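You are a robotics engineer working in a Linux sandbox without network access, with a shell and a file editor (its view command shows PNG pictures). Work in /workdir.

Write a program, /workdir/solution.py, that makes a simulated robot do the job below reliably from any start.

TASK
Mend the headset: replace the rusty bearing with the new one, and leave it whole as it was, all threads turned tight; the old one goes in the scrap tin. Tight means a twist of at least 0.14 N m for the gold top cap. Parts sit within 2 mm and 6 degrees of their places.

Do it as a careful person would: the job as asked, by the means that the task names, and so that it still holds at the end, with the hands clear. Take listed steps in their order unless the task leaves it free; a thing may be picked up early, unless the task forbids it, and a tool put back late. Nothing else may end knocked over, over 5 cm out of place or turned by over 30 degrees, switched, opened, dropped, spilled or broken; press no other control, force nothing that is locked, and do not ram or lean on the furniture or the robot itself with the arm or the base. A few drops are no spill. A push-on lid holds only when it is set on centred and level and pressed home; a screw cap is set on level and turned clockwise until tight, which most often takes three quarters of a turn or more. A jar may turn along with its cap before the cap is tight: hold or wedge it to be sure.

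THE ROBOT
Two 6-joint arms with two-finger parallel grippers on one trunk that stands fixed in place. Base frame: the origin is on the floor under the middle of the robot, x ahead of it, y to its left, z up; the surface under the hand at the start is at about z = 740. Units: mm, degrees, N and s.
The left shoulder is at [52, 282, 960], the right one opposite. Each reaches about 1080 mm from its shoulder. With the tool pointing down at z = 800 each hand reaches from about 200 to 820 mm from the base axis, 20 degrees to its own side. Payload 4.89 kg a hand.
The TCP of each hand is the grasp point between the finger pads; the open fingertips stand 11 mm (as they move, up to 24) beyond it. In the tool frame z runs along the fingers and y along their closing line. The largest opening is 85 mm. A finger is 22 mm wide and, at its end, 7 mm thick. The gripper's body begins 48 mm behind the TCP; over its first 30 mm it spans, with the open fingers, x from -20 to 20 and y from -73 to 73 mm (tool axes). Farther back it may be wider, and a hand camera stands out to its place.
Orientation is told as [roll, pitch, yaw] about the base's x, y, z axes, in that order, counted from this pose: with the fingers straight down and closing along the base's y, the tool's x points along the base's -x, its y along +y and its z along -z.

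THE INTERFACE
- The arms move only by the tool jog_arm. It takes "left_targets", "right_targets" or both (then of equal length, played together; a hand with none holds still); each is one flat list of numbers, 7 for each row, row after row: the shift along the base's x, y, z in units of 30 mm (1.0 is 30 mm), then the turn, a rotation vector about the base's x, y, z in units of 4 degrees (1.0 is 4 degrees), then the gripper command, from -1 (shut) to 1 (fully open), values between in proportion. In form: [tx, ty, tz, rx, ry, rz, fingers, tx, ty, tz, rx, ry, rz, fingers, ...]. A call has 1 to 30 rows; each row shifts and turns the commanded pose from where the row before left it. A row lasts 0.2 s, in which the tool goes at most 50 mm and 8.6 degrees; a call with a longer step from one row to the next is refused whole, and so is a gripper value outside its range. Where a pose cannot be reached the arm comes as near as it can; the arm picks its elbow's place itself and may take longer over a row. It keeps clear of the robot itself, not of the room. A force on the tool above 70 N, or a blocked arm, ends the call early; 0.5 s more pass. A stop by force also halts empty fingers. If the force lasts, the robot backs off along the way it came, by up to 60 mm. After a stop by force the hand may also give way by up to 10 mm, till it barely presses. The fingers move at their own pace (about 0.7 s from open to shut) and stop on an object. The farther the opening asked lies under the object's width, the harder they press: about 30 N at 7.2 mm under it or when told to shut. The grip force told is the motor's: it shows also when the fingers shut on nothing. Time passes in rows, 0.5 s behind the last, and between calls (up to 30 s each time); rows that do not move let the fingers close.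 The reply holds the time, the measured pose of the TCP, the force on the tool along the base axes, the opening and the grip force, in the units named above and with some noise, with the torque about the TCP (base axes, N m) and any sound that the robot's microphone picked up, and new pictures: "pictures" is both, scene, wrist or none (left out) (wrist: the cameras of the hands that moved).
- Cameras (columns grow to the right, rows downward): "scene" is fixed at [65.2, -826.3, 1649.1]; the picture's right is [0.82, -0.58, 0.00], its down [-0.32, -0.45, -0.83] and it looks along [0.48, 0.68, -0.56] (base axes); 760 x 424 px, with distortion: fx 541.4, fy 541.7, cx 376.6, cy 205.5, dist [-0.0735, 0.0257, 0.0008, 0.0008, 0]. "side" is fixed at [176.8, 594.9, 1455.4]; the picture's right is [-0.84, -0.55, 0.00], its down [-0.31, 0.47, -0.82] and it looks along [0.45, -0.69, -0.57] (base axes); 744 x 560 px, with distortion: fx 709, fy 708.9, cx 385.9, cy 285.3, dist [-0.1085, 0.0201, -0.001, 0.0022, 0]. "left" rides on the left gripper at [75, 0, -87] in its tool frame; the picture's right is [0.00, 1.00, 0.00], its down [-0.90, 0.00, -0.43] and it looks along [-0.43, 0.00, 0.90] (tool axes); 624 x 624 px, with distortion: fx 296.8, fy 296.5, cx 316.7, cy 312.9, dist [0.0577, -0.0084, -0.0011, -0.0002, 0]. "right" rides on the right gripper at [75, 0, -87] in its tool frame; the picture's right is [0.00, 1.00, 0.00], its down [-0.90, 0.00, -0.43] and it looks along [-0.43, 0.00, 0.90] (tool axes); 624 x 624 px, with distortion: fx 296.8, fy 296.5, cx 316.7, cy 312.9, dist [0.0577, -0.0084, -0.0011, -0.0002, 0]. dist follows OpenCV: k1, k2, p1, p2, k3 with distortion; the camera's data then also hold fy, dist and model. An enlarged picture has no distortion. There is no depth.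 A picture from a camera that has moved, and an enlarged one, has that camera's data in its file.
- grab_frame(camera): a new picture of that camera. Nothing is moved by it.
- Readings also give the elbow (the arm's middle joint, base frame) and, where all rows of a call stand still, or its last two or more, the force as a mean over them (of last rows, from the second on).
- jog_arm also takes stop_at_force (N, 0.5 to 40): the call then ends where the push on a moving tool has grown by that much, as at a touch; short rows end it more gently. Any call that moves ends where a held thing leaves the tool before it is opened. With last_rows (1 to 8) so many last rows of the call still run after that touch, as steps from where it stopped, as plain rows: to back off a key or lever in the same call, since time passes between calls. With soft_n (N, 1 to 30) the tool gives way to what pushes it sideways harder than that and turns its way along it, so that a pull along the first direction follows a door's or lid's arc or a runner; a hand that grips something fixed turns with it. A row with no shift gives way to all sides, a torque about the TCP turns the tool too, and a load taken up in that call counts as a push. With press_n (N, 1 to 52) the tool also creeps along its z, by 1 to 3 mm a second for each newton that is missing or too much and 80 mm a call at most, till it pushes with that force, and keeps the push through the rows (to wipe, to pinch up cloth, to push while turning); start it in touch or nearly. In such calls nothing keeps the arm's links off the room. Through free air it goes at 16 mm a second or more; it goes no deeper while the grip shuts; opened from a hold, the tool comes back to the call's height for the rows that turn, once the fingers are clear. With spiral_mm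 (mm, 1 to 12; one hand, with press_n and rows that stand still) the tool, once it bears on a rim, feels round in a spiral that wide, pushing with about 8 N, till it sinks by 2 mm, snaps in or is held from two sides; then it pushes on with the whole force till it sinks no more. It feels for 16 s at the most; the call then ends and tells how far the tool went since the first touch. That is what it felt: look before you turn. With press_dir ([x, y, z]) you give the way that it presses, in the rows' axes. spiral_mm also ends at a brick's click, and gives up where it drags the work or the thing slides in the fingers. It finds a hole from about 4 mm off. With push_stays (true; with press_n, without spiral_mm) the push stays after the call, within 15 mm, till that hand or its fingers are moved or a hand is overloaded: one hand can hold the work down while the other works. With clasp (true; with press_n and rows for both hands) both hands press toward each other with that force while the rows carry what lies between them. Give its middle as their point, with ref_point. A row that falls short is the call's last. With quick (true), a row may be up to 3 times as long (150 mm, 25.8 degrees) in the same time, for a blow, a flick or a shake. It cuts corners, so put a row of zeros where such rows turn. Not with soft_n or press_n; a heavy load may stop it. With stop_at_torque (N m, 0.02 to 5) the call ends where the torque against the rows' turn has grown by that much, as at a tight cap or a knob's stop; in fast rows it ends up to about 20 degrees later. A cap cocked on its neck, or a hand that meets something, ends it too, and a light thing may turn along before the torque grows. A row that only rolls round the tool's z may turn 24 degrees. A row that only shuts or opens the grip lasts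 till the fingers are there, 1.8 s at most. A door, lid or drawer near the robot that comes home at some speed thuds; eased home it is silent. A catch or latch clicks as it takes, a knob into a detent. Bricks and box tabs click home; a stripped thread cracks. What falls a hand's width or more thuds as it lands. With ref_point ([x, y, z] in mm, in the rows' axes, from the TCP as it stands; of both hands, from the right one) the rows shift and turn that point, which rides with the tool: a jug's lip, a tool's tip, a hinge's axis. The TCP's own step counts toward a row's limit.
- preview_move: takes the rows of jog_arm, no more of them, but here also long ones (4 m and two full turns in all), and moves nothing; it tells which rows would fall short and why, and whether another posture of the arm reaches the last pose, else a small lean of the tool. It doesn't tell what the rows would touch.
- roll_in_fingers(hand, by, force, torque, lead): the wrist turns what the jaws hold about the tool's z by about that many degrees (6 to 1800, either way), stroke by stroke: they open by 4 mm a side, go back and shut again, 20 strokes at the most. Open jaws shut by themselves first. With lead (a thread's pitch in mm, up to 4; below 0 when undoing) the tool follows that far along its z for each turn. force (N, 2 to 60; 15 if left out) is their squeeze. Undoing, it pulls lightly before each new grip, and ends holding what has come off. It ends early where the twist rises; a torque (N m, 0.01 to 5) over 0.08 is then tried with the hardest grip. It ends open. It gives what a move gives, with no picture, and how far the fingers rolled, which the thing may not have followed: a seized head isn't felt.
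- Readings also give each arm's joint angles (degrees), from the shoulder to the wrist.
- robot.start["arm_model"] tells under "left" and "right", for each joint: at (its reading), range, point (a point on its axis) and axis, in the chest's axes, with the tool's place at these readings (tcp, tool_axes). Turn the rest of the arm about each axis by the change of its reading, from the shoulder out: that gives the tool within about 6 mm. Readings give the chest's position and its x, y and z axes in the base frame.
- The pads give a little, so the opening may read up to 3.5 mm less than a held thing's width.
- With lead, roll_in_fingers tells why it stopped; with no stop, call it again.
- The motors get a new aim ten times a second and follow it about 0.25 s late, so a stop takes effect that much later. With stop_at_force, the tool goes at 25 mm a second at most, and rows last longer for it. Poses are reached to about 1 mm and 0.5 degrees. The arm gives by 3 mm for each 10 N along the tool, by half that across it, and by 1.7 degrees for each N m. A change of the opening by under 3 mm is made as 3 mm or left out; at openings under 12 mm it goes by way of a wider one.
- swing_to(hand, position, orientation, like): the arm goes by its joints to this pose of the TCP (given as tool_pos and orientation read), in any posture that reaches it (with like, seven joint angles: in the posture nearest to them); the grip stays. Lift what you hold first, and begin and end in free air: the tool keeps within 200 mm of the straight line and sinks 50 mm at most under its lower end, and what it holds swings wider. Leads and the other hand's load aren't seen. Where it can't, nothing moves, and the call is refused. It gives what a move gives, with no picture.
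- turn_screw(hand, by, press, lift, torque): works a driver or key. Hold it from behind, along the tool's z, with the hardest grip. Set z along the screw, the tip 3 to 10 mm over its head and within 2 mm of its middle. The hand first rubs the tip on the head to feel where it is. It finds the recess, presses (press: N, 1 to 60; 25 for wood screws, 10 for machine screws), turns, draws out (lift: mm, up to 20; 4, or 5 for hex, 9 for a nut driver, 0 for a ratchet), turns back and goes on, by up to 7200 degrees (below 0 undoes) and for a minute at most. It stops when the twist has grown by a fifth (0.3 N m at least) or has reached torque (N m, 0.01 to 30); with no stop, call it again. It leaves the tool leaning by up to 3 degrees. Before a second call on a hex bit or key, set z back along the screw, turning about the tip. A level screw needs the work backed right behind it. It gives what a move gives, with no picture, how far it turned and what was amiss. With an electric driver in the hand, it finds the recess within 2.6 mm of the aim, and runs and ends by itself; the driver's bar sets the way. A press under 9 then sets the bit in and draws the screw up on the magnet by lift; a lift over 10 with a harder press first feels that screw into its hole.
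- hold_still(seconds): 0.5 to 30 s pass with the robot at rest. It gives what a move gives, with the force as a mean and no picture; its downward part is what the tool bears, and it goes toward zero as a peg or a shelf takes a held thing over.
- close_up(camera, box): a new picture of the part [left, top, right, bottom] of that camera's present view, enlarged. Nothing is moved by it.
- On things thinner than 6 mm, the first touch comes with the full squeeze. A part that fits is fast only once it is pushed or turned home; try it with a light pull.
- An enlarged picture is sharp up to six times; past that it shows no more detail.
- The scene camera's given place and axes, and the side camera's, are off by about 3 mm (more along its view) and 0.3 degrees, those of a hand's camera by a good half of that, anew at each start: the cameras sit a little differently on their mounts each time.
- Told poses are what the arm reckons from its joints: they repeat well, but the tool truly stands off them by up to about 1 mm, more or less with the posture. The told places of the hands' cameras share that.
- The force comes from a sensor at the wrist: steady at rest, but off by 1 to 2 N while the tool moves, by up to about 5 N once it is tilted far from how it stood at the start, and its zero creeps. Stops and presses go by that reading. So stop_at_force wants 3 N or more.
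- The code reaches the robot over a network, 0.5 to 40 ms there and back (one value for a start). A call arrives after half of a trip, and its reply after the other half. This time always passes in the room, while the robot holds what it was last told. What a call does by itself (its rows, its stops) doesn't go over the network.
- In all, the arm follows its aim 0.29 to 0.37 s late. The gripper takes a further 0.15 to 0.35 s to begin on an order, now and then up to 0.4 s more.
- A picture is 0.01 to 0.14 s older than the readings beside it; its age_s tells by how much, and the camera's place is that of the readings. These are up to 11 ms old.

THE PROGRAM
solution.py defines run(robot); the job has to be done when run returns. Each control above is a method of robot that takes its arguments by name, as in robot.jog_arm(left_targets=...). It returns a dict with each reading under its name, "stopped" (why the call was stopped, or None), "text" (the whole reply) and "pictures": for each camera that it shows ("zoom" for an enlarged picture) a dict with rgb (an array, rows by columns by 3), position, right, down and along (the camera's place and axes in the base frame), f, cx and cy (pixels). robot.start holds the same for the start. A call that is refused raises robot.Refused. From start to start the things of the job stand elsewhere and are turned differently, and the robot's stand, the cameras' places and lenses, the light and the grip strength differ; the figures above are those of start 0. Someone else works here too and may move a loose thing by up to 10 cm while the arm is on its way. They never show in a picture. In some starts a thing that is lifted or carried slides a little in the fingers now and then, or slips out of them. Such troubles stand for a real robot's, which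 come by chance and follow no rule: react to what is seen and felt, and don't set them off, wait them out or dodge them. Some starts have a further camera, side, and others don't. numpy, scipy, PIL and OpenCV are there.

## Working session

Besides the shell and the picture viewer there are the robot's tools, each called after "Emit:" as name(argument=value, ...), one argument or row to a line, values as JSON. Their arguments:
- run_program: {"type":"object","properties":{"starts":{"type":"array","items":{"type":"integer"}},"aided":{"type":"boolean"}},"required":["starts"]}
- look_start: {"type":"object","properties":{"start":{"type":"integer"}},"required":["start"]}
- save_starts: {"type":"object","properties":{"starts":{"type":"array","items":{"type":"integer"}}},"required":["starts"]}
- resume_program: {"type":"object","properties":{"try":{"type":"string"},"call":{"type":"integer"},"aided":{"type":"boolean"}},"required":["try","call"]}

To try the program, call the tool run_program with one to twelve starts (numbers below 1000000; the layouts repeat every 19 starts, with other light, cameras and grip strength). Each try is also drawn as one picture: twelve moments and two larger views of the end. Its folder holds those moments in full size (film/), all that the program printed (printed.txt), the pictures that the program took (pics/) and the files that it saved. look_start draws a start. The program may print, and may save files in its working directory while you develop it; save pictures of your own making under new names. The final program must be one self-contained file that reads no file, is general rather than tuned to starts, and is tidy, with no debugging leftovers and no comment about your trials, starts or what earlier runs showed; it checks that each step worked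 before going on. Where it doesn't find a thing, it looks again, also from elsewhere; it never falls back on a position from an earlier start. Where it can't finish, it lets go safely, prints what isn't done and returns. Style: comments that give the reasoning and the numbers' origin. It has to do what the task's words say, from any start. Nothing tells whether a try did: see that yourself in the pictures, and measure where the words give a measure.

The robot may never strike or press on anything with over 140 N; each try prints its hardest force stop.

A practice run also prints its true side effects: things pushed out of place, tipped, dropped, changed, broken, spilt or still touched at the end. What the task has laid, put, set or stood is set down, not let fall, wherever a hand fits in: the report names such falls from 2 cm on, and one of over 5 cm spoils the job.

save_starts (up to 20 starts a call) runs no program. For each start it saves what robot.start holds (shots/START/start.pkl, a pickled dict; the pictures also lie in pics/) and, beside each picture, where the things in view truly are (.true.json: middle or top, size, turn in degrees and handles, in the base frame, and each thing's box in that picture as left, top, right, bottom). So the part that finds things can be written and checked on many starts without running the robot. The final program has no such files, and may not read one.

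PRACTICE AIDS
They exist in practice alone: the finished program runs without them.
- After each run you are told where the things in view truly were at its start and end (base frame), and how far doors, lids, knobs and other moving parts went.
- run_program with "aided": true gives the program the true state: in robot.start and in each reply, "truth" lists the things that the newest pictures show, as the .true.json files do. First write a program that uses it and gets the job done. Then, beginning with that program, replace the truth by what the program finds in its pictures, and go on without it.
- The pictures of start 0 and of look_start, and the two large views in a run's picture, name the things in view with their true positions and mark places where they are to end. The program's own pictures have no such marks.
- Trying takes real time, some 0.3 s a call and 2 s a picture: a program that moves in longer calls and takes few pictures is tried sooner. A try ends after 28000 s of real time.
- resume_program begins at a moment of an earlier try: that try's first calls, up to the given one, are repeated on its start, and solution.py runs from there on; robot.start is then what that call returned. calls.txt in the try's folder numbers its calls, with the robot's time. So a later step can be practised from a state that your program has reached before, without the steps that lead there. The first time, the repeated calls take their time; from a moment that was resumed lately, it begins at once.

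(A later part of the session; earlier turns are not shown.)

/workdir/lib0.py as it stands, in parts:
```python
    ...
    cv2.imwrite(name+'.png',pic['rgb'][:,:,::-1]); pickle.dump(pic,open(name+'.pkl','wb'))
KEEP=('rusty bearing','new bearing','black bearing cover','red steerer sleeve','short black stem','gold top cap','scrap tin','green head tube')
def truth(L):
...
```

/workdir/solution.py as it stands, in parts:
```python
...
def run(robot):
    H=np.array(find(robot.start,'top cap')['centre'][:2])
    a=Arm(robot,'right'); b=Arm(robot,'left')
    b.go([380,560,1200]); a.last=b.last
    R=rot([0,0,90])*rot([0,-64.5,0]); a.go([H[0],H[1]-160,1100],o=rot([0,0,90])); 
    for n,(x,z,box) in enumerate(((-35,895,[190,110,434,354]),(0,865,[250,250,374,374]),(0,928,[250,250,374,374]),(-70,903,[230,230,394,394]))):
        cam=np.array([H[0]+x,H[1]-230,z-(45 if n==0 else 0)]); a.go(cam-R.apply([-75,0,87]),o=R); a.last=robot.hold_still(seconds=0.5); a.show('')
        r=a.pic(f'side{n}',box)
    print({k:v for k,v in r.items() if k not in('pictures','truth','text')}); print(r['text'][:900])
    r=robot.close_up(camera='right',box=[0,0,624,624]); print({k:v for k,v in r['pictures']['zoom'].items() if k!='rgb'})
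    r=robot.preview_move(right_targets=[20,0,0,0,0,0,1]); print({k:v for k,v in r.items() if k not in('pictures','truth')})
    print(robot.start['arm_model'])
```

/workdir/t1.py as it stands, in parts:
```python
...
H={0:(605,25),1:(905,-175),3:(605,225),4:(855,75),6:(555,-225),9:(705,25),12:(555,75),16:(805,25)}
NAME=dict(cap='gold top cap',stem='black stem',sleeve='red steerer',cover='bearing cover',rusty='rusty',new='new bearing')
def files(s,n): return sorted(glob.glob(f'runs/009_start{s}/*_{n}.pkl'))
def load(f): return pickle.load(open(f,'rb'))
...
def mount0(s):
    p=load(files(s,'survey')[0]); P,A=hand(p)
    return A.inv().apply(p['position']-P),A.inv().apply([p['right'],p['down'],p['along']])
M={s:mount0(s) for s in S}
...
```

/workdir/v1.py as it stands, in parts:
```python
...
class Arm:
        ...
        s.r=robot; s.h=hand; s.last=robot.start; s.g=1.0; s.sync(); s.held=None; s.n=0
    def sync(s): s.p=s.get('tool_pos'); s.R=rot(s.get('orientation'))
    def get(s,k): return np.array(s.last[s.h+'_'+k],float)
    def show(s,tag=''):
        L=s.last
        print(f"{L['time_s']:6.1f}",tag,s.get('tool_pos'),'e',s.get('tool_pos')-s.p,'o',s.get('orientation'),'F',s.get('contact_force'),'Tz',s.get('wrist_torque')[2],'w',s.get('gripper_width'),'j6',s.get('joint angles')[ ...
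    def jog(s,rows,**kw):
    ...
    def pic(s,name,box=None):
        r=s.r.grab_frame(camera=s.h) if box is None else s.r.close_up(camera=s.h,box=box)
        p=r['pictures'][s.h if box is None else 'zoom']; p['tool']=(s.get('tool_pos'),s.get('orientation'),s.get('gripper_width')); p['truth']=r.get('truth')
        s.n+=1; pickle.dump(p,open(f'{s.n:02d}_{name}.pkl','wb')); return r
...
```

View /workdir/v/a.png

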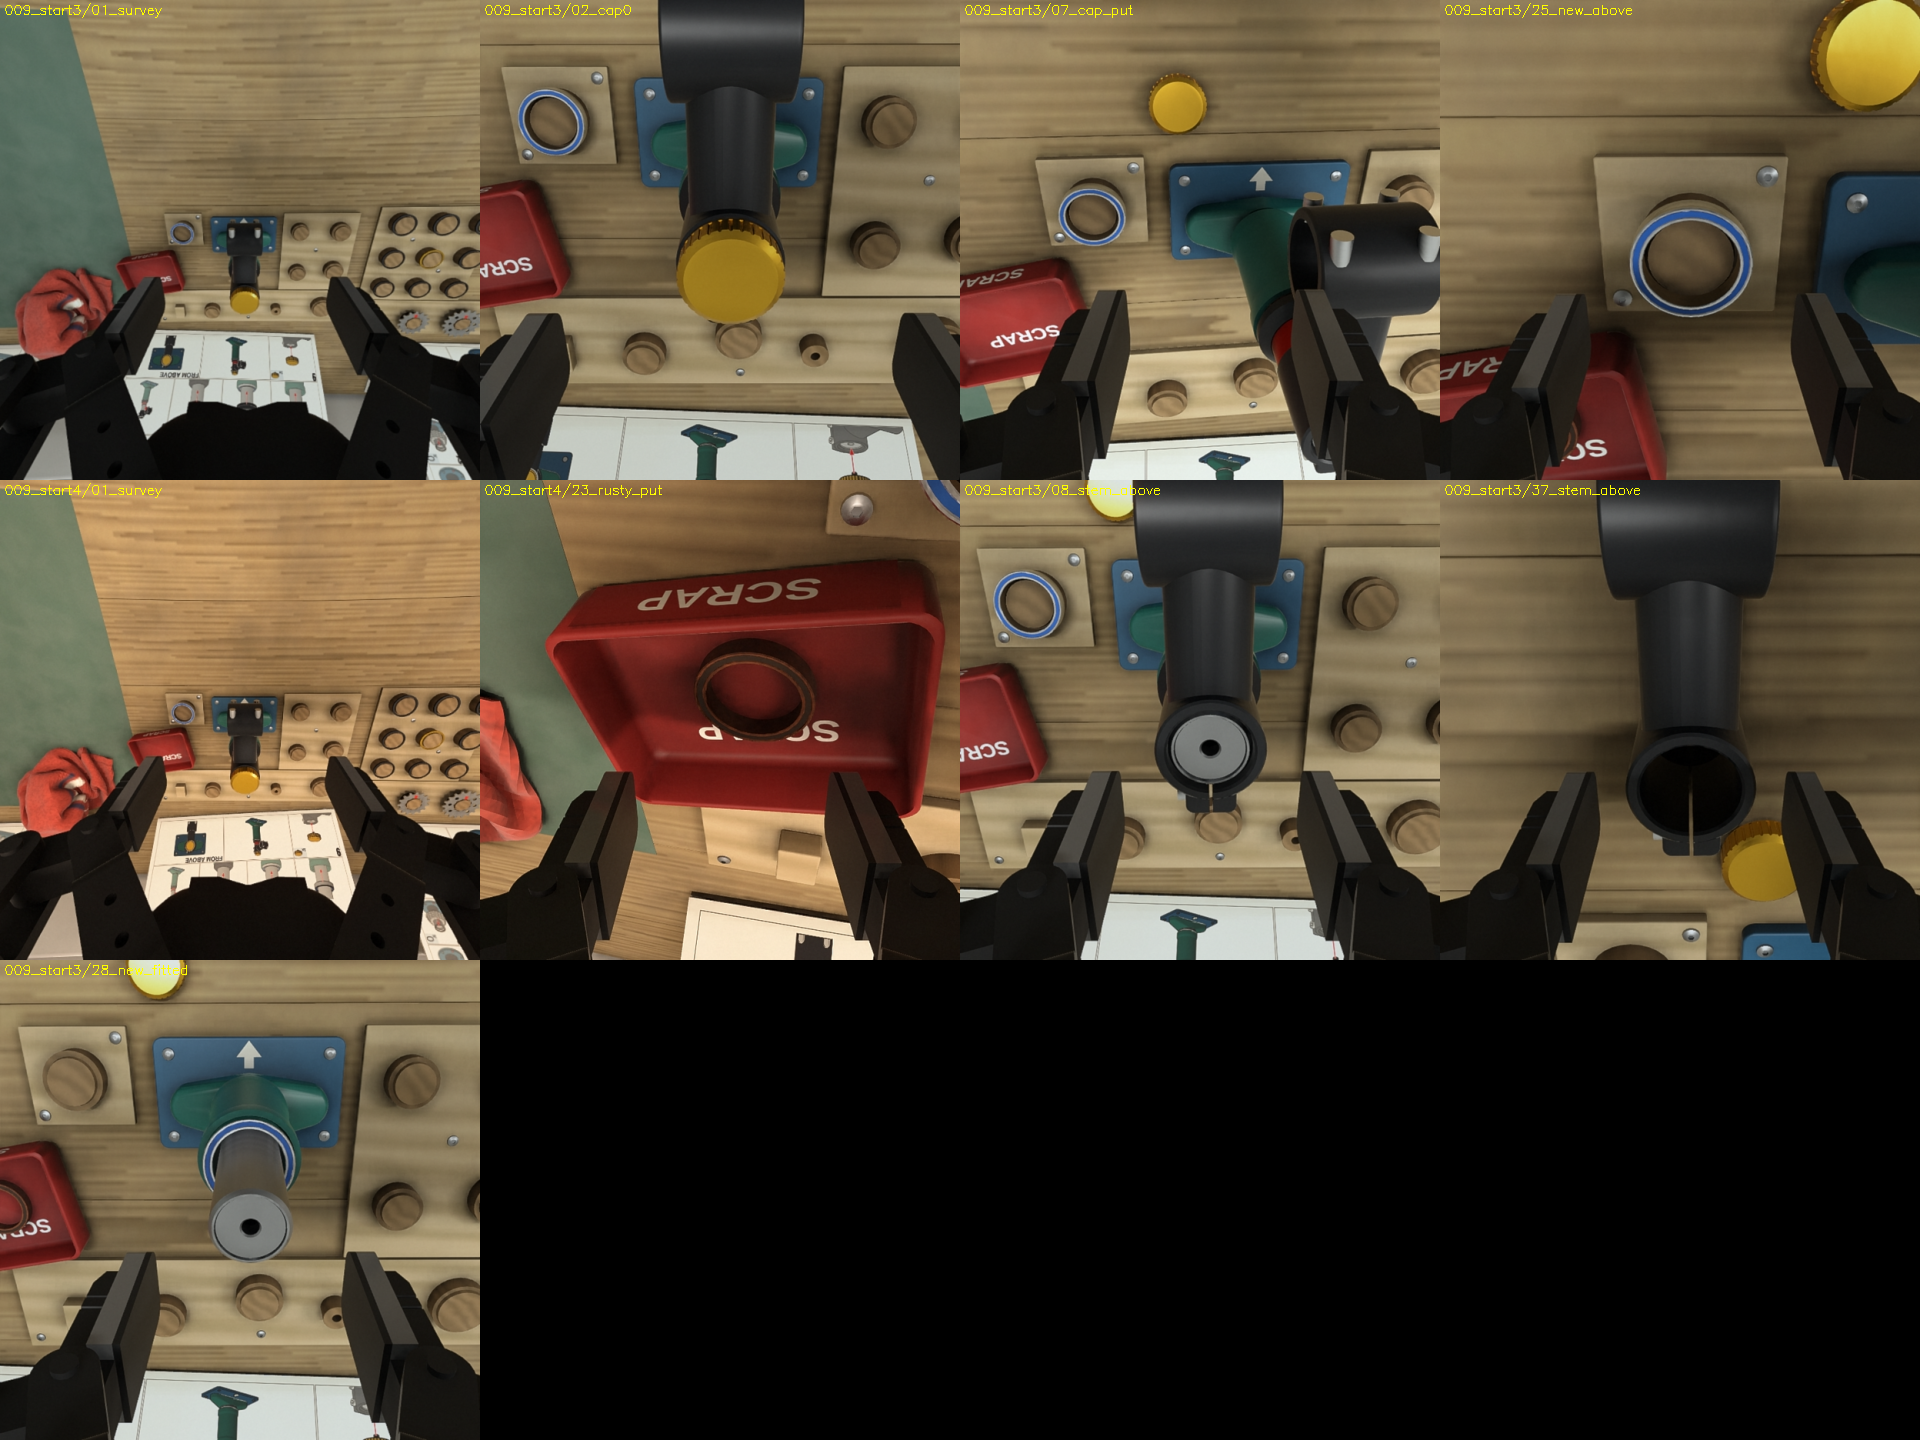

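```bash
cd /workdir && cat > main.py <<'EOF'
"""Replace the rusty bearing of a bicycle headset.

One arm does the job, guided by its wrist camera and by touch. It unscrews the cap, lays cap, stem,
sleeve and cover on free bench, puts the rusty bearing in the tin and builds the stack up again on
the new bearing. Parts are found by fitting their outlines to colour masks; every height is counted
from a touch on the cap. A part that slips or has been moved is searched for and taken again.

Units are mm, degrees and N. The hand's frame equals the base frame when the fingers point down and
close along y: z runs from the fingers to the wrist and the camera sits on the -x side.
"""
from dataclasses import dataclass

import cv2
import numpy as np
from scipy.spatial.transform import Rotation

AHEAD, LEFT, UP = np.eye(3)
LEVEL = Rotation.identity()


class Failure(Exception):
    """The job cannot go on."""


class Slipped(Exception):
    """The part has left the fingers, or never came into them."""


# ---------------------------------------------------------------------------------------- geometry

def turn(degrees, axis=UP):
    return Rotation.from_rotvec(degrees * axis, degrees=True)


def wrap(degrees):
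    return (degrees + 180) % 360 - 180


def direction(vector):
    return np.degrees(np.arctan2(vector[1], vector[0]))


def apart(a, b):
    """Distance seen from above."""
    return np.hypot(*(a - b)[:2])


def discs(*rings):
    """Points on circles about z, each given as (radius, height)."""
    angles = np.linspace(0, 2 * np.pi, 36, endpoint=False)
    return np.array([(r * np.cos(a), r * np.sin(a), z) for r, z in rings for a in angles])


def box(xs, ys, zs):
    return np.array([(x, y, z) for x in xs for y in ys for z in zs], float)


class Pose:
    def __init__(self, place, attitude=LEVEL):
        self.place, self.attitude = np.array(place, float), attitude
        self.matrix = attitude.as_matrix()
        self.axis = self.matrix[:, 2]

    def __mul__(self, other):
        return Pose(self.apply(other.place), self.attitude * other.attitude)

    def inv(self):
        return Pose(-self.place @ self.matrix, self.attitude.inv())

    def apply(self, points):
        return self.place + points @ self.matrix.T

    def shifted(self, by):
        return Pose(self.place + by, self.attitude)

    def at_height(self, z):
        return self.shifted((z - self.place[2]) * UP)

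    @property
    def tilt(self):
        return np.degrees(np.arccos(np.clip(self.axis[2], -1, 1)))

    @property
    def yaw(self):
        """The turn about z that remains when the tilt is undone."""
        _, _, z, w = self.attitude.as_quat()
        return wrap(2 * direction((w, z)))


# --------------------------------------------------------------------------------------- the parts

class Shape:
    """What shows of a thing in its colour: convex bodies, less what is seen through all `bore` discs."""

    def __init__(self, colour, bodies, bore=()):
        self.colour, self.bodies, self.bore = colour, bodies, bore
        self.points = np.vstack(bodies)
        self.middle = (self.points.min(0) + self.points.max(0)) / 2
        self.radius = np.hypot(*(self.points - self.middle)[:, :2].T).max()


def ring(colour, radius, bore, *heights):
    return Shape(colour, [discs(*((radius, z) for z in heights))], [discs((bore, z)) for z in heights])


@dataclass(frozen=True, eq=False)
class Part:
    name: str
    shape: Shape   # about the middle of the part's own axis
    width: float   # between the jaws
    half: float    # half its height
    seat: float    # height of its middle over the bench when it is fitted
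    bite: float    # height of the fingertips over its middle when it is held
    rests: tuple   # (tilt, height of its middle) for each way it can lie


# The sizes are those of the real parts, measured in pictures from the side and between the jaws.
# The fingertips stay 3 mm over the cap's lower edge, or they would drag the stem round with it.
CAP = Part('gold top cap', Shape('gold', [discs((17, -1.2), (17, 7.7), (14.5, 9.7))]),
           34, 9.7, 184.4, 1.8, ((0, 9.7), (29, 9.3)))
# The stem: collar, arm (along -x), handlebar clamp and pinch lug.
STEM = Part('stem', Shape('black', [discs((18, -19.5), (18, 19.5)),
                                    turn(90, LEFT).apply(discs((14.2, -17), (14.2, -60))),
                                    turn(90, AHEAD).apply(discs((19.3, -20), (19.3, 20))) - 70 * AHEAD,
                                    box((15, 26), (-8, 8), (-17, 17))]),
            36.5, 20, 163, -15, ((0, 20), (90, 19)))
SLEEVE = Part('red sleeve', ring('red', 17.05, 14.75, -7.5, 7.5), 34.2, 7.5, 135.5, -6.3, ((0, 7.5), (90, 17)))
# The glossy cover's walls mirror the bench; only its cone and top, which mirror the ceiling, stand out.
COVER = Part('bearing cover', Shape('grey', [discs((22.7, 0.4), (17.3, 5.7))], [discs((14.6, 5.7))]),
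             45.4, 5.7, 122.3, -4.7, ((0, 5.7),))
# A bearing sinks halfway into the head tube, so it is held by its top. The new one shows its blue seal.
RUSTY = Part('rusty bearing', ring('rust', 20.5, 16, -4, 4), 41, 4, 115, -2.8, ((0, 4),))
NEW = Part('new bearing', ring('seal', 19.7, 17.6, 4), 41, 4, 115, -1, ((0, 4),))

TIN = Shape('tin', [np.vstack([discs((9, 0), (9, 28)) + c for c in box((-46, 46), (-33.5, 33.5), (0,))])])
TIN_WALLS = np.array([(-52.5, -40, 28), (52.5, -40, 28), (52.5, 40, 28), (-52.5, 40, 28)])
TIN_FLOOR = 4
BENCH = 740                            # as the task tells it; the touch on the cap then corrects it
TUBE_TOP, TUBE_RADIUS = 115, 23.5      # over the bench
STEERER_TOP, STEERER_WIDTH = 180, 28.6
PITCH = 1.0                            # of the cap's thread, which is some four and a half turns long
TIGHT, TIGHT_AIM = 0.14, 0.24          # N m: what is asked, and with room for the sensor's error


# ---------------------------------------------------------------------------------------- the hand

REACH, WRIST = 920, 242   # from the arm's model: shoulder to wrist when stretched, and wrist to TCP
STROKE = 330              # of the last joint's 350 degrees
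LEANS = (-30, 60)         # beyond these the camera, or the gripper's body, would meet the bench
TOUCH_GIVE = 1.3          # fingers and pads give this much before a touch is felt


def fingertip(opening):
    """How far the fingertips stand beyond the TCP: they swing on 57 mm links, from 11 mm when wide open."""
    return np.sqrt(57.13 ** 2 - (opening / 2 - 4.93) ** 2) - 32.04


def hand_balls(opening):
    """Rows of (x, y, z, radius) that fill fingers, knuckles, body, wrist and camera."""
    finger = [(-7.5, 3.5, 3.5, 3.5), (7.5, 3.5, 3.5, 3.5), (-6, 6, 20, 6), (6, 6, 20, 6),
              (0, 11, 38, 11), (0, 13, 65, 18)]
    return np.array([(x, side * (opening / 2 + y), z - fingertip(opening), r)
                     for x, y, z, r in finger for side in (-1, 1)]
                    + [(0, 0, 85, 38), (0, 0, 130, 45), (0, 0, 190, 48), (0, 0, WRIST, 58), (-75, 0, 100, 32)])


def hand_outline(opening):
    """Convex bodies that cover what the wrist camera sees of its own gripper."""
    w, tip = opening / 2, fingertip(opening)
    bodies = [box((-22, 60), (-60, 60), (42, 52))]
    for side in (-1, 1):
        bodies.append(box((-13, 30), (side * (w - 1), side * (w + 10)), (-tip - 1.5, 15)))
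        bodies.append(np.vstack([box((-16, 30), (side * (w - 1), side * (w + 22)), (16 - tip,)),
                                 box((-23, 30), (side * min(w - 1, 12), side * 80), (52,))]))
    return bodies


# ------------------------------------------------------------------------------------------ vision

# Colours are told by u = log(red / green), v = log(blue / green) and l = log(green), each less the
# value for the bench's wood, which takes out exposure and colour cast. Typical (u, v): cap (0.13, -0.97),
# sleeve (1.33, -0.18), tin (0.8, 0.22), black parts (-0.13, 0.3), rust (0.35, -0.05), seal (-0.73, 0.88),
# head tube (-0.66, 0.25), its blue plate (-0.55, 0.53), green mat (-0.33, 0.18).
COLOURS = {
    'gold': lambda u, v, l: (v < -0.45) & (u < 0.55),
    'red': lambda u, v, l: (u > 0.55) & (u - 2.5 * v > 0.65),
    'tin': lambda u, v, l: (u > 0.45) & (u - 2.5 * v < 0.65),
    'black': lambda u, v, l: ((v > 0.13) | (l < -2.2)) & (u > -0.3) & (u < 0.15) & (l < -0.15),
    'grey': lambda u, v, l: (v > 0.15) & (u > -0.3) & (u < 0.15) & (l < -0.15),
    'rust': lambda u, v, l: (u > -0.05) & (u < 0.52) & (u + v > 0.15) & (l < -0.6),
    'seal': lambda u, v, l: (v > 0.45) & (u < -0.25) & (u + v > 0.07) & (l > -1.9),
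    'stand': lambda u, v, l: (u < -0.44) & (v > 0.1),
    'bench': lambda u, v, l: (np.hypot(u, v) < 0.13) | (np.hypot(u + 0.33, v - 0.18) < 0.1),
}
RECOGNISED = 0.7   # agreement of outline and mask: above 0.85 for a part in plain view


def tones(rgb):
    red, green, blue = np.log(cv2.GaussianBlur(rgb.astype(np.float32), (0, 0), 0.8) + 6).transpose(2, 0, 1)
    return np.dstack([red - green, blue - green, green])


def wood_tone(rgb):
    """The median of all that is bright and yellowish brown."""
    pixels = tones(rgb).reshape(-1, 3)
    u, v, l = pixels.T
    return np.median(pixels[(u > 0) & (u < 0.45) & (v < -0.2) & (v > -0.65) & (l > 4)], axis=0)


def lens(picture):
    return np.array([[picture['f'], 0, picture['cx']], [0, picture.get('fy', picture['f']), picture['cy']], [0, 0, 1]])


class Camera:
    def __init__(self, matrix, pose):
        self.focal, self.eye, self.rays = matrix[0, 0], pose.place, matrix @ pose.matrix.T

    def project(self, points):
        q = (points - self.eye) @ self.rays.T
        return q[..., :2] / np.maximum(q[..., 2:], 10)

    def along_sight(self, point, z):
        """Where the line of sight through a point is at height z."""
        return self.eye + (point - self.eye) * (z - self.eye[2]) / (point[2] - self.eye[2])

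    def pixels_per_mm(self, point):
        return self.focal / np.linalg.norm(point - self.eye)


class View(Camera):
    """A picture without distortion. Pixels on the `hidden` bodies count neither for nor against a part."""
    CELL = 2   # mm in a plan

    def __init__(self, picture, pose, wood, hidden):
        super().__init__(lens(picture), pose)
        rgb = picture['rgb']
        if 'dist' in picture:
            rgb = cv2.undistort(rgb, lens(picture), np.array(picture['dist']))
        self.tones = tones(rgb) - wood
        self.clear = np.ones(rgb.shape[:2], np.uint8)
        for body in hidden:
            cv2.fillConvexPoly(self.clear, cv2.convexHull(self.project(body).round().astype(np.int32)), 0)

    def mask(self, colour):
        mask = COLOURS[colour](*self.tones.transpose(2, 0, 1)).astype(np.uint8)
        if colour == 'tin':   # its lettering, and whatever lies in it, belong to it
            cv2.drawContours(mask, cv2.findContours(mask, cv2.RETR_EXTERNAL, cv2.CHAIN_APPROX_SIMPLE)[0], -1, 1, -1)
        return (mask if colour == 'seal' else cv2.medianBlur(mask, 5)) * self.clear

    def sample(self, image, points):
        return cv2.remap(image.astype(np.float32), self.project(points).astype(np.float32), None, cv2.INTER_LINEAR)

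    def share(self, colour, points):
        return self.sample(self.mask(colour), points[None]).mean()

    def patches(self, shape, near, within):
        """Places at the height of `near` where a patch of the shape's colour and size stands out, best first."""
        steps = np.arange(-within - 2 * shape.radius, within + 2 * shape.radius, self.CELL)
        cells = near + np.dstack([*np.meshgrid(steps, steps), np.zeros((len(steps),) * 2)])
        plan = self.sample(self.mask(shape.colour), cells)
        size = int(1.6 * shape.radius / self.CELL)
        out = np.hypot(*np.mgrid[-size:size + 1, -size:size + 1]) * self.CELL / shape.radius
        inside, around = out < 1.1, (out > 1.25) & (out < 1.6)
        score = cv2.GaussianBlur(cv2.filter2D(plan, -1, inside / inside.sum() - around / around.sum()), (0, 0), 2)
        peaks = (score == cv2.dilate(score, np.ones((size, size)))) & (score > 0.03)
        return [p for p in cells[peaks][np.argsort(-score[peaks])] if apart(p, near) < within]


class Window:
    """The piece of a view round a shape, as a coarse grid on which the shape can be drawn quickly."""
    SIZE = 72
    GRID = np.mgrid[:SIZE, :SIZE][::-1].reshape(2, -1).astype(np.float32)

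    def __init__(self, view, shape, pose):
        self.view, self.shape = view, shape
        pixels, per_mm = view.project(pose.apply(shape.points)), view.pixels_per_mm(pose.place)
        self.cell = (np.ptp(pixels, axis=0).max() + 30 * per_mm) / self.SIZE
        self.origin = (pixels.min(0) + pixels.max(0) - self.SIZE * self.cell) / 2
        self.mm = self.cell / per_mm
        at = (self.GRID.T * self.cell + self.origin).astype(np.float32).reshape(self.SIZE, self.SIZE, 2)
        clear, seen = (cv2.remap(cv2.GaussianBlur(image.astype(np.float32), (0, 0), self.cell / 2), at, None,
                                 cv2.INTER_LINEAR) for image in (view.clear, view.mask(shape.colour)))
        self.clear = clear > 0.97
        self.seen = seen * self.clear

    def outside(self, pose):
        """How many cells each cell lies outside the shape's outline; negative inside."""
        def distance(body):
            corners = (self.view.project(pose.apply(body)) - self.origin) / self.cell
            hull = cv2.convexHull(corners.astype(np.float32))[:, 0]
            normals = (np.roll(hull, -1, 0) - hull)[:, ::-1] * np.float32([1, -1])
            normals /= np.linalg.norm(normals, axis=1, keepdims=True) + 1e-9
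            return (normals @ self.GRID - (normals * hull).sum(1, keepdims=True)).max(0)

        outside = np.min([distance(body) for body in self.shape.bodies], axis=0)
        if self.shape.bore:
            outside = np.maximum(outside, -np.max([distance(end) for end in self.shape.bore], axis=0))
        return outside.reshape(self.SIZE, self.SIZE)

    def misfit(self, pose, blur):
        drawn = (0.5 - 0.5 * np.tanh(self.outside(pose) / 0.7)) * self.clear
        return cv2.GaussianBlur(drawn - self.seen, (0, 0), blur).ravel()

    def agreement(self, pose):
        """Overlap of outline and mask, from 0 to 1; it falls off once half of the outline is hidden."""
        outside = self.outside(pose)
        drawn, seen = (outside < 0) & self.clear, (self.seen > 0.5) & (outside * self.mm < 6)
        return 2 * (drawn & seen).sum() / max(drawn.sum() + seen.sum(), (outside < 0).sum(), 1)


def fit(view, shape, pose, free, frame=LEVEL):
    """Move a shape onto its mask by damped least squares, from blurred to sharp; returns (pose, agreement).

    `free` names the ways it may move: along (x, y, z) and about (a, b, c) the axes of `frame`.
    """
    window = Window(view, shape, pose)
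    # Two degrees move a part's rim about as far as a millimetre does.
    ways = np.kron(np.diag([1, 2]), frame.as_matrix().T)[['xyzabc'.index(way) for way in free]]

    def moved(step):
        return Pose(pose.place + step[:3], Rotation.from_rotvec(step[3:], degrees=True) * pose.attitude)

    for blur in (3, 1, 0.3):
        for _ in range(10):
            misfit = window.misfit(pose, blur)
            slopes = np.array([window.misfit(moved(0.2 * way), blur) - misfit for way in ways]) / 0.2
            normal = slopes @ slopes.T
            step = -np.linalg.solve(normal + (1e-3 * blur * normal.trace() + 1e-6) * np.eye(len(ways)), slopes @ misfit)
            pose = moved(step / max(1, np.abs(step).max() / 5) @ ways)
            if np.abs(step).max() < 0.1 * blur:
                break
    return pose, window.agreement(pose)


def best_fit(view, shape, poses, free):
    return max((fit(view, shape, pose, free) for pose in poses), key=lambda found: found[1])


# ----------------------------------------------------------------------------------------- the arm

class Arm:
    def __init__(self, robot, side):
        self.robot, self.side, self.reply = robot, side, robot.start
        model, picture = robot.start['arm_model'][side], robot.start['pictures'][side]
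        self.shoulder = np.add(robot.start['chest position'], model['point'][0])
        self.roll_sense = np.sign(model['axis'][-1][2])
        self.lens, self.size = lens(picture), picture['rgb'].shape[1::-1]
        axes = np.transpose([picture['right'], picture['down'], picture['along']])
        self.mount = self.pose.inv() * Pose(picture['position'], Rotation.from_matrix(axes))
        self.wood = wood_tone(picture['rgb'])
        self.fingers = 1.0
        self.load = None   # the opening at which a part is held

    def read(self, name):
        return np.array(self.reply[f'{self.side}_{name}'], float)

    @property
    def pose(self):
        return Pose(self.read('tool_pos'), Rotation.from_euler('xyz', self.read('orientation'), degrees=True))

    @property
    def opening(self):
        return float(self.read('gripper_width'))

    @property
    def wound(self):
        """How far the last joint has turned the hand anticlockwise from the middle of its range."""
        return self.roll_sense * self.read('joint angles')[-1]

    def bearing(self, place):
        """Roughly the hand's yaw at this place when the last joint is in the middle of its range."""
        return direction(place - self.shoulder)

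    def spare_reach(self, pose):
        return REACH - np.linalg.norm(pose.apply(WRIST * UP) - self.shoulder)

    def within_reach(self, pose):
        """The pose, drawn toward the shoulder at the same height if it is too far out."""
        while self.spare_reach(pose) < 0:
            pose = pose.shifted(turn(self.bearing(pose.place)).apply(-2 * AHEAD))
        return pose

    def play(self, rows, **options):
        """Run rows of (shift in mm, turn in degrees); returns whether they were stopped."""
        for first in range(0, len(rows), 30):
            targets = [[*np.divide(row, (30, 30, 30, 4, 4, 4)), self.fingers] for row in rows[first:first + 30]]
            self.reply = self.robot.jog_arm(**{f'{self.side}_targets': np.ravel(targets).tolist()}, **options)
            stopped = self.reply['stopped']
            if self.load and (self.opening < self.load - 4 or 'left the tool' in (stopped or '')):
                self.load = None
                raise Slipped
            if stopped:
                return True
        return False

    def rest(self, rows=2, **options):
        return self.play([np.zeros(6)] * rows, **options)

    def move(self, *goals, step=40, **options):
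        """Go through the poses on straight lines, turning whichever way keeps the last joint in range."""
        def coordinates(pose, wound=0):
            middle = self.bearing(pose.place) + wound
            lean = (pose.attitude * turn(-pose.yaw)).as_rotvec(degrees=True)
            return np.r_[pose.place, lean, middle + wrap(pose.yaw - middle)]

        last, start, rows = self.pose, coordinates(self.pose, self.wound), []
        for end in map(coordinates, goals):
            way = np.abs(end - start)
            count = max(np.linalg.norm(way[:3]) / step, (np.linalg.norm(way[3:6]) + way[6]) / 8)
            for at in np.linspace(start, end, int(count) + 2)[1:]:
                pose = Pose(at[:3], Rotation.from_rotvec(at[3:6], degrees=True) * turn(at[6]))
                rows.append(np.r_[pose.place - last.place, (pose.attitude * last.attitude.inv()).as_rotvec(degrees=True)])
                last = pose
            start = end
        return self.play(rows, **options)

    def settle_at(self, pose):
        """A long move ends up to a millimetre off; a short second one removes that."""
        self.move(pose)
        if np.linalg.norm(self.pose.place - pose.place) > 0.3:
            self.move(pose)

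    def shift(self, by, **options):
        return self.move(self.pose.shifted(by), **options)

    def feel_down(self, expected, beyond, force=4):
        """Sink till something is touched: briskly to 5 mm over the expected height, then at 7 mm a second."""
        pose = self.pose
        if pose.place[2] > expected + 6 and self.move(pose.at_height(expected + 5), step=5, stop_at_force=force + 4):
            return True
        return self.move(pose.at_height(expected - beyond), step=1.5, stop_at_force=force)

    def roll(self, degrees, pitch=0.0, step=23.9, **options):
        """Turn about the vertical, rising or sinking with a thread of that pitch."""
        count = int(abs(degrees) / step) + 1
        return self.play([np.r_[0, 0, pitch / 360, 0, 0, 1] * degrees / count] * count, **options)

    def wind_to(self, degrees):
        self.roll(degrees - self.wound)

    def open_to(self, opening):
        self.load = None
        fingers = opening / 42.5 - 1
        if fingers != self.fingers:
            self.fingers = fingers
            self.rest(1)

    def grip(self, width):
        self.open_to(0)
        if not -4 < self.opening - width < 3:   # the pads give by up to 3.5 mm
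            raise Slipped
        self.load = self.opening

    def view(self, picture, hidden=()):
        hand = self.pose
        return View(picture, hand * self.mount, self.wood, [*map(hand.apply, hand_outline(self.opening)), *hidden])

    def look(self, hidden=()):
        return self.view(self.robot.grab_frame(camera=self.side)['pictures'][self.side], hidden)

    def look_at(self, place, radius, hidden=()):
        """An enlarged view of that much room round a place."""
        camera = Camera(self.lens, self.pose * self.mount)
        half = np.clip(1.2 * radius * camera.pixels_per_mm(place), 52, min(self.size) / 2)
        middle = np.clip(camera.project(place), half, np.subtract(self.size, half))
        reply = self.robot.close_up(camera=self.side, box=[int(edge) for edge in (*(middle - half), *(middle + half))])
        return self.view(reply['pictures']['zoom'], hidden)


# ----------------------------------------------------------------------------------------- the job

ATTEMPTS = 6
HOVER = 45   # the hand looks at a part from this far back; it also clears the tin's 28 mm walls


class Job:
    def __init__(self, robot):
        self.arms = [Arm(robot, side) for side in ('left', 'right')]
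        self.arm = None
        self.foot = None      # where the steerer's axis meets the bench
        self.heading = 0.0    # the stem's yaw as it was found
        self.stack = [RUSTY, COVER, SLEEVE, STEM, CAP]
        self.loose = {}       # the last known pose of each part that is neither fitted nor held
        self.tin = None
        self.spots = []       # bare places on the bench
        self.grip = None      # the held part's pose in the hand

    @property
    def bench(self):
        return self.foot[2]

    @property
    def facing(self):
        """The hand's yaw at the headset: the jaws close across the stem, the camera is on the robot's side."""
        return wrap(2 * self.heading) / 2

    @property
    def stack_top(self):
        return self.stack[-1].seat + self.stack[-1].half if self.stack else TUBE_TOP

    def seated(self, part):
        return Pose(self.foot + part.seat * UP, turn(self.heading))

    def on_axis(self, tip_height, opening):
        """The hand over the steerer, its fingertips that high over the bench."""
        return Pose(self.foot + (tip_height + fingertip(opening)) * UP, turn(self.facing))

    def tip_height(self):
        return self.arm.pose.place[2] - fingertip(self.arm.opening) - self.bench

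    # ---- keeping clear

    def known_bodies(self, but=None):
        """The headset and the loose parts, as convex bodies."""
        poses = {**{part: self.seated(part) for part in self.stack}, **self.loose}
        return [self.foot + discs((TUBE_RADIUS, 0), (TUBE_RADIUS, TUBE_TOP)),
                self.foot + discs((STEERER_WIDTH / 2 + 1, TUBE_TOP), (STEERER_WIDTH / 2 + 1, STEERER_TOP + 1))] + [
            pose.apply(1.08 * body) for part, pose in poses.items() if part is not but for body in part.shape.bodies]

    def obstacles(self, but=None):
        """Rows of (x, y, top, radius): posts standing on the bench that fill all that is known."""
        posts = [(*(body.min(0) + body.max(0))[:2] / 2, body[:, 2].max(), np.hypot(*np.ptp(body, axis=0)[:2]) / 2.6)
                 for body in self.known_bodies(but)]
        if self.tin:
            corners = self.tin.apply(TIN_WALLS)
            posts += [(*point, 3) for a, b in zip(corners, np.roll(corners, 1, 0)) for point in np.linspace(a, b, 16)]
        return np.array(posts)

    def choose(self, part, options, room):
        """Of (cost, hand pose, opening), the cheapest that is in reach and leaves `room` round the hand."""
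        posts, best, least = self.obstacles(but=part), None, np.inf
        for cost, hand, opening in sorted(options, key=lambda option: option[0]):
            if cost >= least:
                break
            balls = hand_balls(opening)
            if self.arm.load:
                balls = np.vstack([balls, np.c_[self.grip.apply(part.shape.points[::6]), np.zeros(len(part.shape.points[::6]))]])
            gaps = hand.apply(balls[:, :3])[:, None] - posts[:, :3]
            beside, above = np.hypot(gaps[..., 0], gaps[..., 1]) - posts[:, 3], gaps[..., 2]
            clearance = (np.maximum(beside, above) - balls[:, 3:]).min()
            reach = min(self.arm.spare_reach(pose) for pose in (hand, hand.shifted(HOVER * hand.axis)))
            cost += 2 * max(0, room - clearance) + 20 * max(0, 2 - clearance) + 20 * max(0, 4 - reach)
            if cost < least and abs(wrap(hand.yaw - self.arm.bearing(hand.place))) < 145:
                best, least = (hand, opening), cost
        if best is None or self.arm.spare_reach(best[0]) < 0:
            raise Failure(f'the {part.name} is out of reach')
        return best

    def travel(self, goal, part=None):
        """Go up, across and down, with the fingers and any held part passing 10 mm over the headset."""
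        arm, start = self.arm, self.arm.pose
        hang = fingertip(0)
        if part:
            hang = max([hang] + [hand.place[2] - self.lowest(part, hand) for hand in (start, goal)])
        cruise = self.bench + max(self.stack_top, STEERER_TOP) + 10 + hang
        via = [pose.at_height(cruise) for pose in (start, goal) if pose.place[2] < cruise]
        if apart(start.place, goal.place) < 8 and (goal.attitude * start.attitude.inv()).magnitude() < 0.15:
            via = []
        if arm.move(*map(arm.within_reach, via + [goal])):
            raise Failure('the arm met something on its way')

    def lowest(self, part, hand):
        """The height of the held part's lowest point."""
        solid = np.vstack([part.shape.points, discs((3 if part is CAP else 16, -part.half))])
        return (hand * self.grip).apply(solid)[:, 2].min()

    # ---- finding things

    def lookouts(self):
        """Views of the bench: those of the start, then from farther and farther out with the hands tipped ahead."""
        for arm in self.arms:
            yield arm, arm.view(arm.robot.start['pictures'][arm.side])
        for x, y in ((420, 330), (600, 250), (450, 600)):
            for arm in self.arms:
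                arm.move(Pose((x, np.copysign(y, arm.shoulder[1]), 1180), turn(-20, LEFT)))
                yield arm, arm.look()

    def find_headset(self):
        """The cap is the gold disc that has a green tube under it."""
        for arm, view in self.lookouts():
            for place in view.patches(CAP.shape, np.array([650, 0, BENCH + CAP.seat]), 700)[:6]:
                cap, agreement = fit(view, CAP.shape, Pose(place), 'xy')
                foot = cap.place - CAP.seat * UP
                if agreement > RECOGNISED and view.share('stand', foot + discs((15, 0), (30, 0), (12, 50))) > 0.2:
                    self.foot = foot
                    return
        raise Failure('the headset is nowhere to be seen')

    def engage(self, places):
        """Work with the arm that has most reach to spare at these places; the other stands aside."""
        self.arm, idle = sorted(self.arms, key=lambda arm: -min(arm.spare_reach(Pose(place)) for place in places))
        for arm in (idle, self.arm):
            arm.move(arm.within_reach(arm.pose.at_height(max(arm.pose.place[2], self.bench + 320))))
        idle.move(Pose((380, np.copysign(560, idle.shoulder[1]), 1200)))

    def stations(self, place):
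        """Wide views of a place from several sides, so that the headset cannot hide the same spot in all."""
        for offset in ((-20, 0), (-20, -140), (-20, 140), (-170, 0), (90, 0)):
            self.travel(Pose(np.r_[place[:2] + offset, self.bench + 310]))
            yield self.arm.look(self.known_bodies())

    def survey(self):
        """Find the stem's heading, bare bench, the tin and the new bearing; then settle which arm works."""
        self.engage([self.on_axis(self.stack_top, 0).place])
        self.travel(Pose(self.foot + (-110, 0, 310)))
        view = self.arm.look_at(self.seated(STEM).place, 110)
        cap, _ = fit(view, CAP.shape, self.seated(CAP), 'xy')
        self.foot = cap.place - CAP.seat * UP
        stem, agreement = best_fit(view, STEM.shape, [Pose(self.seated(STEM).place, turn(yaw))
                                                      for yaw in range(0, 360, 30)], 'c')
        if agreement < RECOGNISED:
            raise Failure('the stem is not on the headset')
        self.heading = stem.yaw
        self.find_spots(self.arm.look())
        self.find_tin(self.foot)
        self.loose[NEW] = next(self.search(NEW, self.foot), None)
        if not self.loose[NEW]:
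            raise Failure('the new bearing is nowhere to be seen')
        # The hand may lean for the tin, which gains it some 90 mm.
        self.engage([self.on_axis(self.stack_top + 10, 0).place, self.loose[NEW].place + 60 * UP,
                     self.tin.place + turn(direction(self.tin.place)).apply(-90 * AHEAD)])

    def find_spots(self, view):
        """Bare bench is wood or mat without the sharp edges that peg boards of the same wood have."""
        light = view.tones[..., 2]
        edges = np.abs(light - cv2.GaussianBlur(light, (0, 0), 4)) > 0.15
        bare = view.mask('bench') * ~edges
        patch = discs(*((radius, 0) for radius in range(4, 44, 3)))
        for radius in (150, 190, 230):
            for angle in range(90, 271, 15):
                spot = self.foot + turn(angle).apply(radius * AHEAD)
                if view.sample(bare, (spot + patch)[None]).mean() > 0.97:
                    self.spots.append(spot)
        if len(self.spots) < 4:
            raise Failure('there is no bare bench to lay the parts on')

    def see_tin(self, place):
        view = self.arm.look_at(place, 110)
        tin, agreement = best_fit(view, TIN, [Pose(np.r_[place[:2], self.bench], turn(yaw))
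                                              for yaw in range(0, 180, 45)], 'xyc')
        if agreement > 0.92:   # a red cloth of about its size comes up to 0.88
            self.tin = tin
        return agreement > 0.92

    def find_tin(self, near):
        for view in self.stations(near):
            if any(self.see_tin(place) for place in view.patches(TIN, np.r_[near[:2], self.bench + 14], 330)[:3]):
                return
        raise Failure('the scrap tin is nowhere to be seen')

    def recognise(self, part, place):
        """The pose of a part that lies about here, and the agreement: each way it can rest is tried."""
        shape = part.shape
        view = self.arm.look_at(place, shape.radius + 25, self.known_bodies(but=part))
        fits = []
        for tilt, height in part.rests:
            for yaw in range(0, 360, 45) if tilt % 180 or part is STEM else (0,):
                attitude = turn(yaw) * turn(tilt, AHEAD)
                start = Pose(place - attitude.apply(shape.middle), attitude)
                pose, agreement = fit(view, shape, start, 'xyzc')
                if abs(pose.place[2] - self.bench - height) < 3:   # on the bench, whose height is known better
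                    pose, agreement = fit(view, shape, pose.at_height(self.bench + height), 'xyc')
                fits.append((agreement - 0.02 * (tilt > 0), pose))
        agreement, pose = max(fits, key=lambda found: found[0])
        propped, better = fit(view, shape, pose, 'xyzabc')
        return (propped, better) if better > agreement + 0.05 else (pose, agreement)

    def search(self, part, near):
        """Poses at which the part may lie. Like parts of other jobs stand farther off, so near comes first."""
        for within, needed in ((220, RECOGNISED), (450, 0.85)):
            for view in self.stations(near):
                for place in view.patches(part.shape, np.r_[near[:2], self.bench + 2 * part.half], within)[:4]:
                    pose, agreement = self.recognise(part, place)
                    if agreement > needed:
                        yield pose

    def locate(self, part):
        """Hover over a loose part and return its pose, checked from close by."""
        def guesses():
            yield last_seen
            yield from self.search(part, last_seen.place)

        last_seen = self.loose.pop(part)
        for guess in guesses():
            for _ in range(3):
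                hand, opening = self.plan_grasp(part, guess)
                self.arm.open_to(opening)
                self.travel(hand.shifted(HOVER * hand.axis))
                pose, agreement = self.recognise(part, guess.apply(part.shape.middle))
                if agreement < RECOGNISED:
                    break
                if np.linalg.norm(pose.place - guess.place) < 6:
                    return pose
                guess = pose
        raise Failure(f'the {part.name} is nowhere to be seen')

    def gauge_headset(self):
        """Find the steerer's axis and the bench's height as the arm itself reckons them.

        A camera that sits off its told place shifts the cap one way in the first view and the other way
        after half a turn of the hand. That gives both the axis and the camera's place.
        """
        arm, sightings = self.arm, []
        arm.open_to(0)
        self.travel(self.on_axis(self.stack_top + 16, 0))
        for wound in (180 - STROKE / 2, -STROKE / 2):
            arm.open_to(CAP.width + 12)
            arm.wind_to(wound)
            arm.rest()
            cap, agreement = fit(arm.look_at(self.seated(CAP).place, 50), CAP.shape, self.seated(CAP), 'xyz')
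            if agreement < 0.85:
                raise Failure('the cap does not look as it should')
            sightings.append((cap.place, arm.pose.matrix))
            if len(sightings) == 1:
                self.foot = cap.place - CAP.seat * UP
                self.foot[2] += self.feel_cap()
        height = self.seated(CAP).place[2]
        solution = np.linalg.lstsq(np.vstack([np.c_[AHEAD, LEFT, -axes] for _, axes in sightings]),
                                   np.concatenate([place - height * UP for place, _ in sightings]), rcond=None)[0]
        self.foot[:2] = solution[:2]
        arm.mount = arm.mount.shifted(solution[2:])

    def feel_cap(self):
        """How far the cap's top stands over its proper height, felt with shut fingers."""
        arm = self.arm
        above = Pose(self.on_axis(self.stack_top + 14, 0).place, arm.pose.attitude)
        arm.move(arm.within_reach(above))
        arm.open_to(0)
        if not arm.feel_down(above.place[2] - 14, 8):
            raise Failure('the cap is not where it was seen')
        excess = self.tip_height() + TOUCH_GIVE - self.stack_top
        arm.move(arm.within_reach(above))
        return excess

    # ---- taking and laying down

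    def plan_grasp(self, part, pose):
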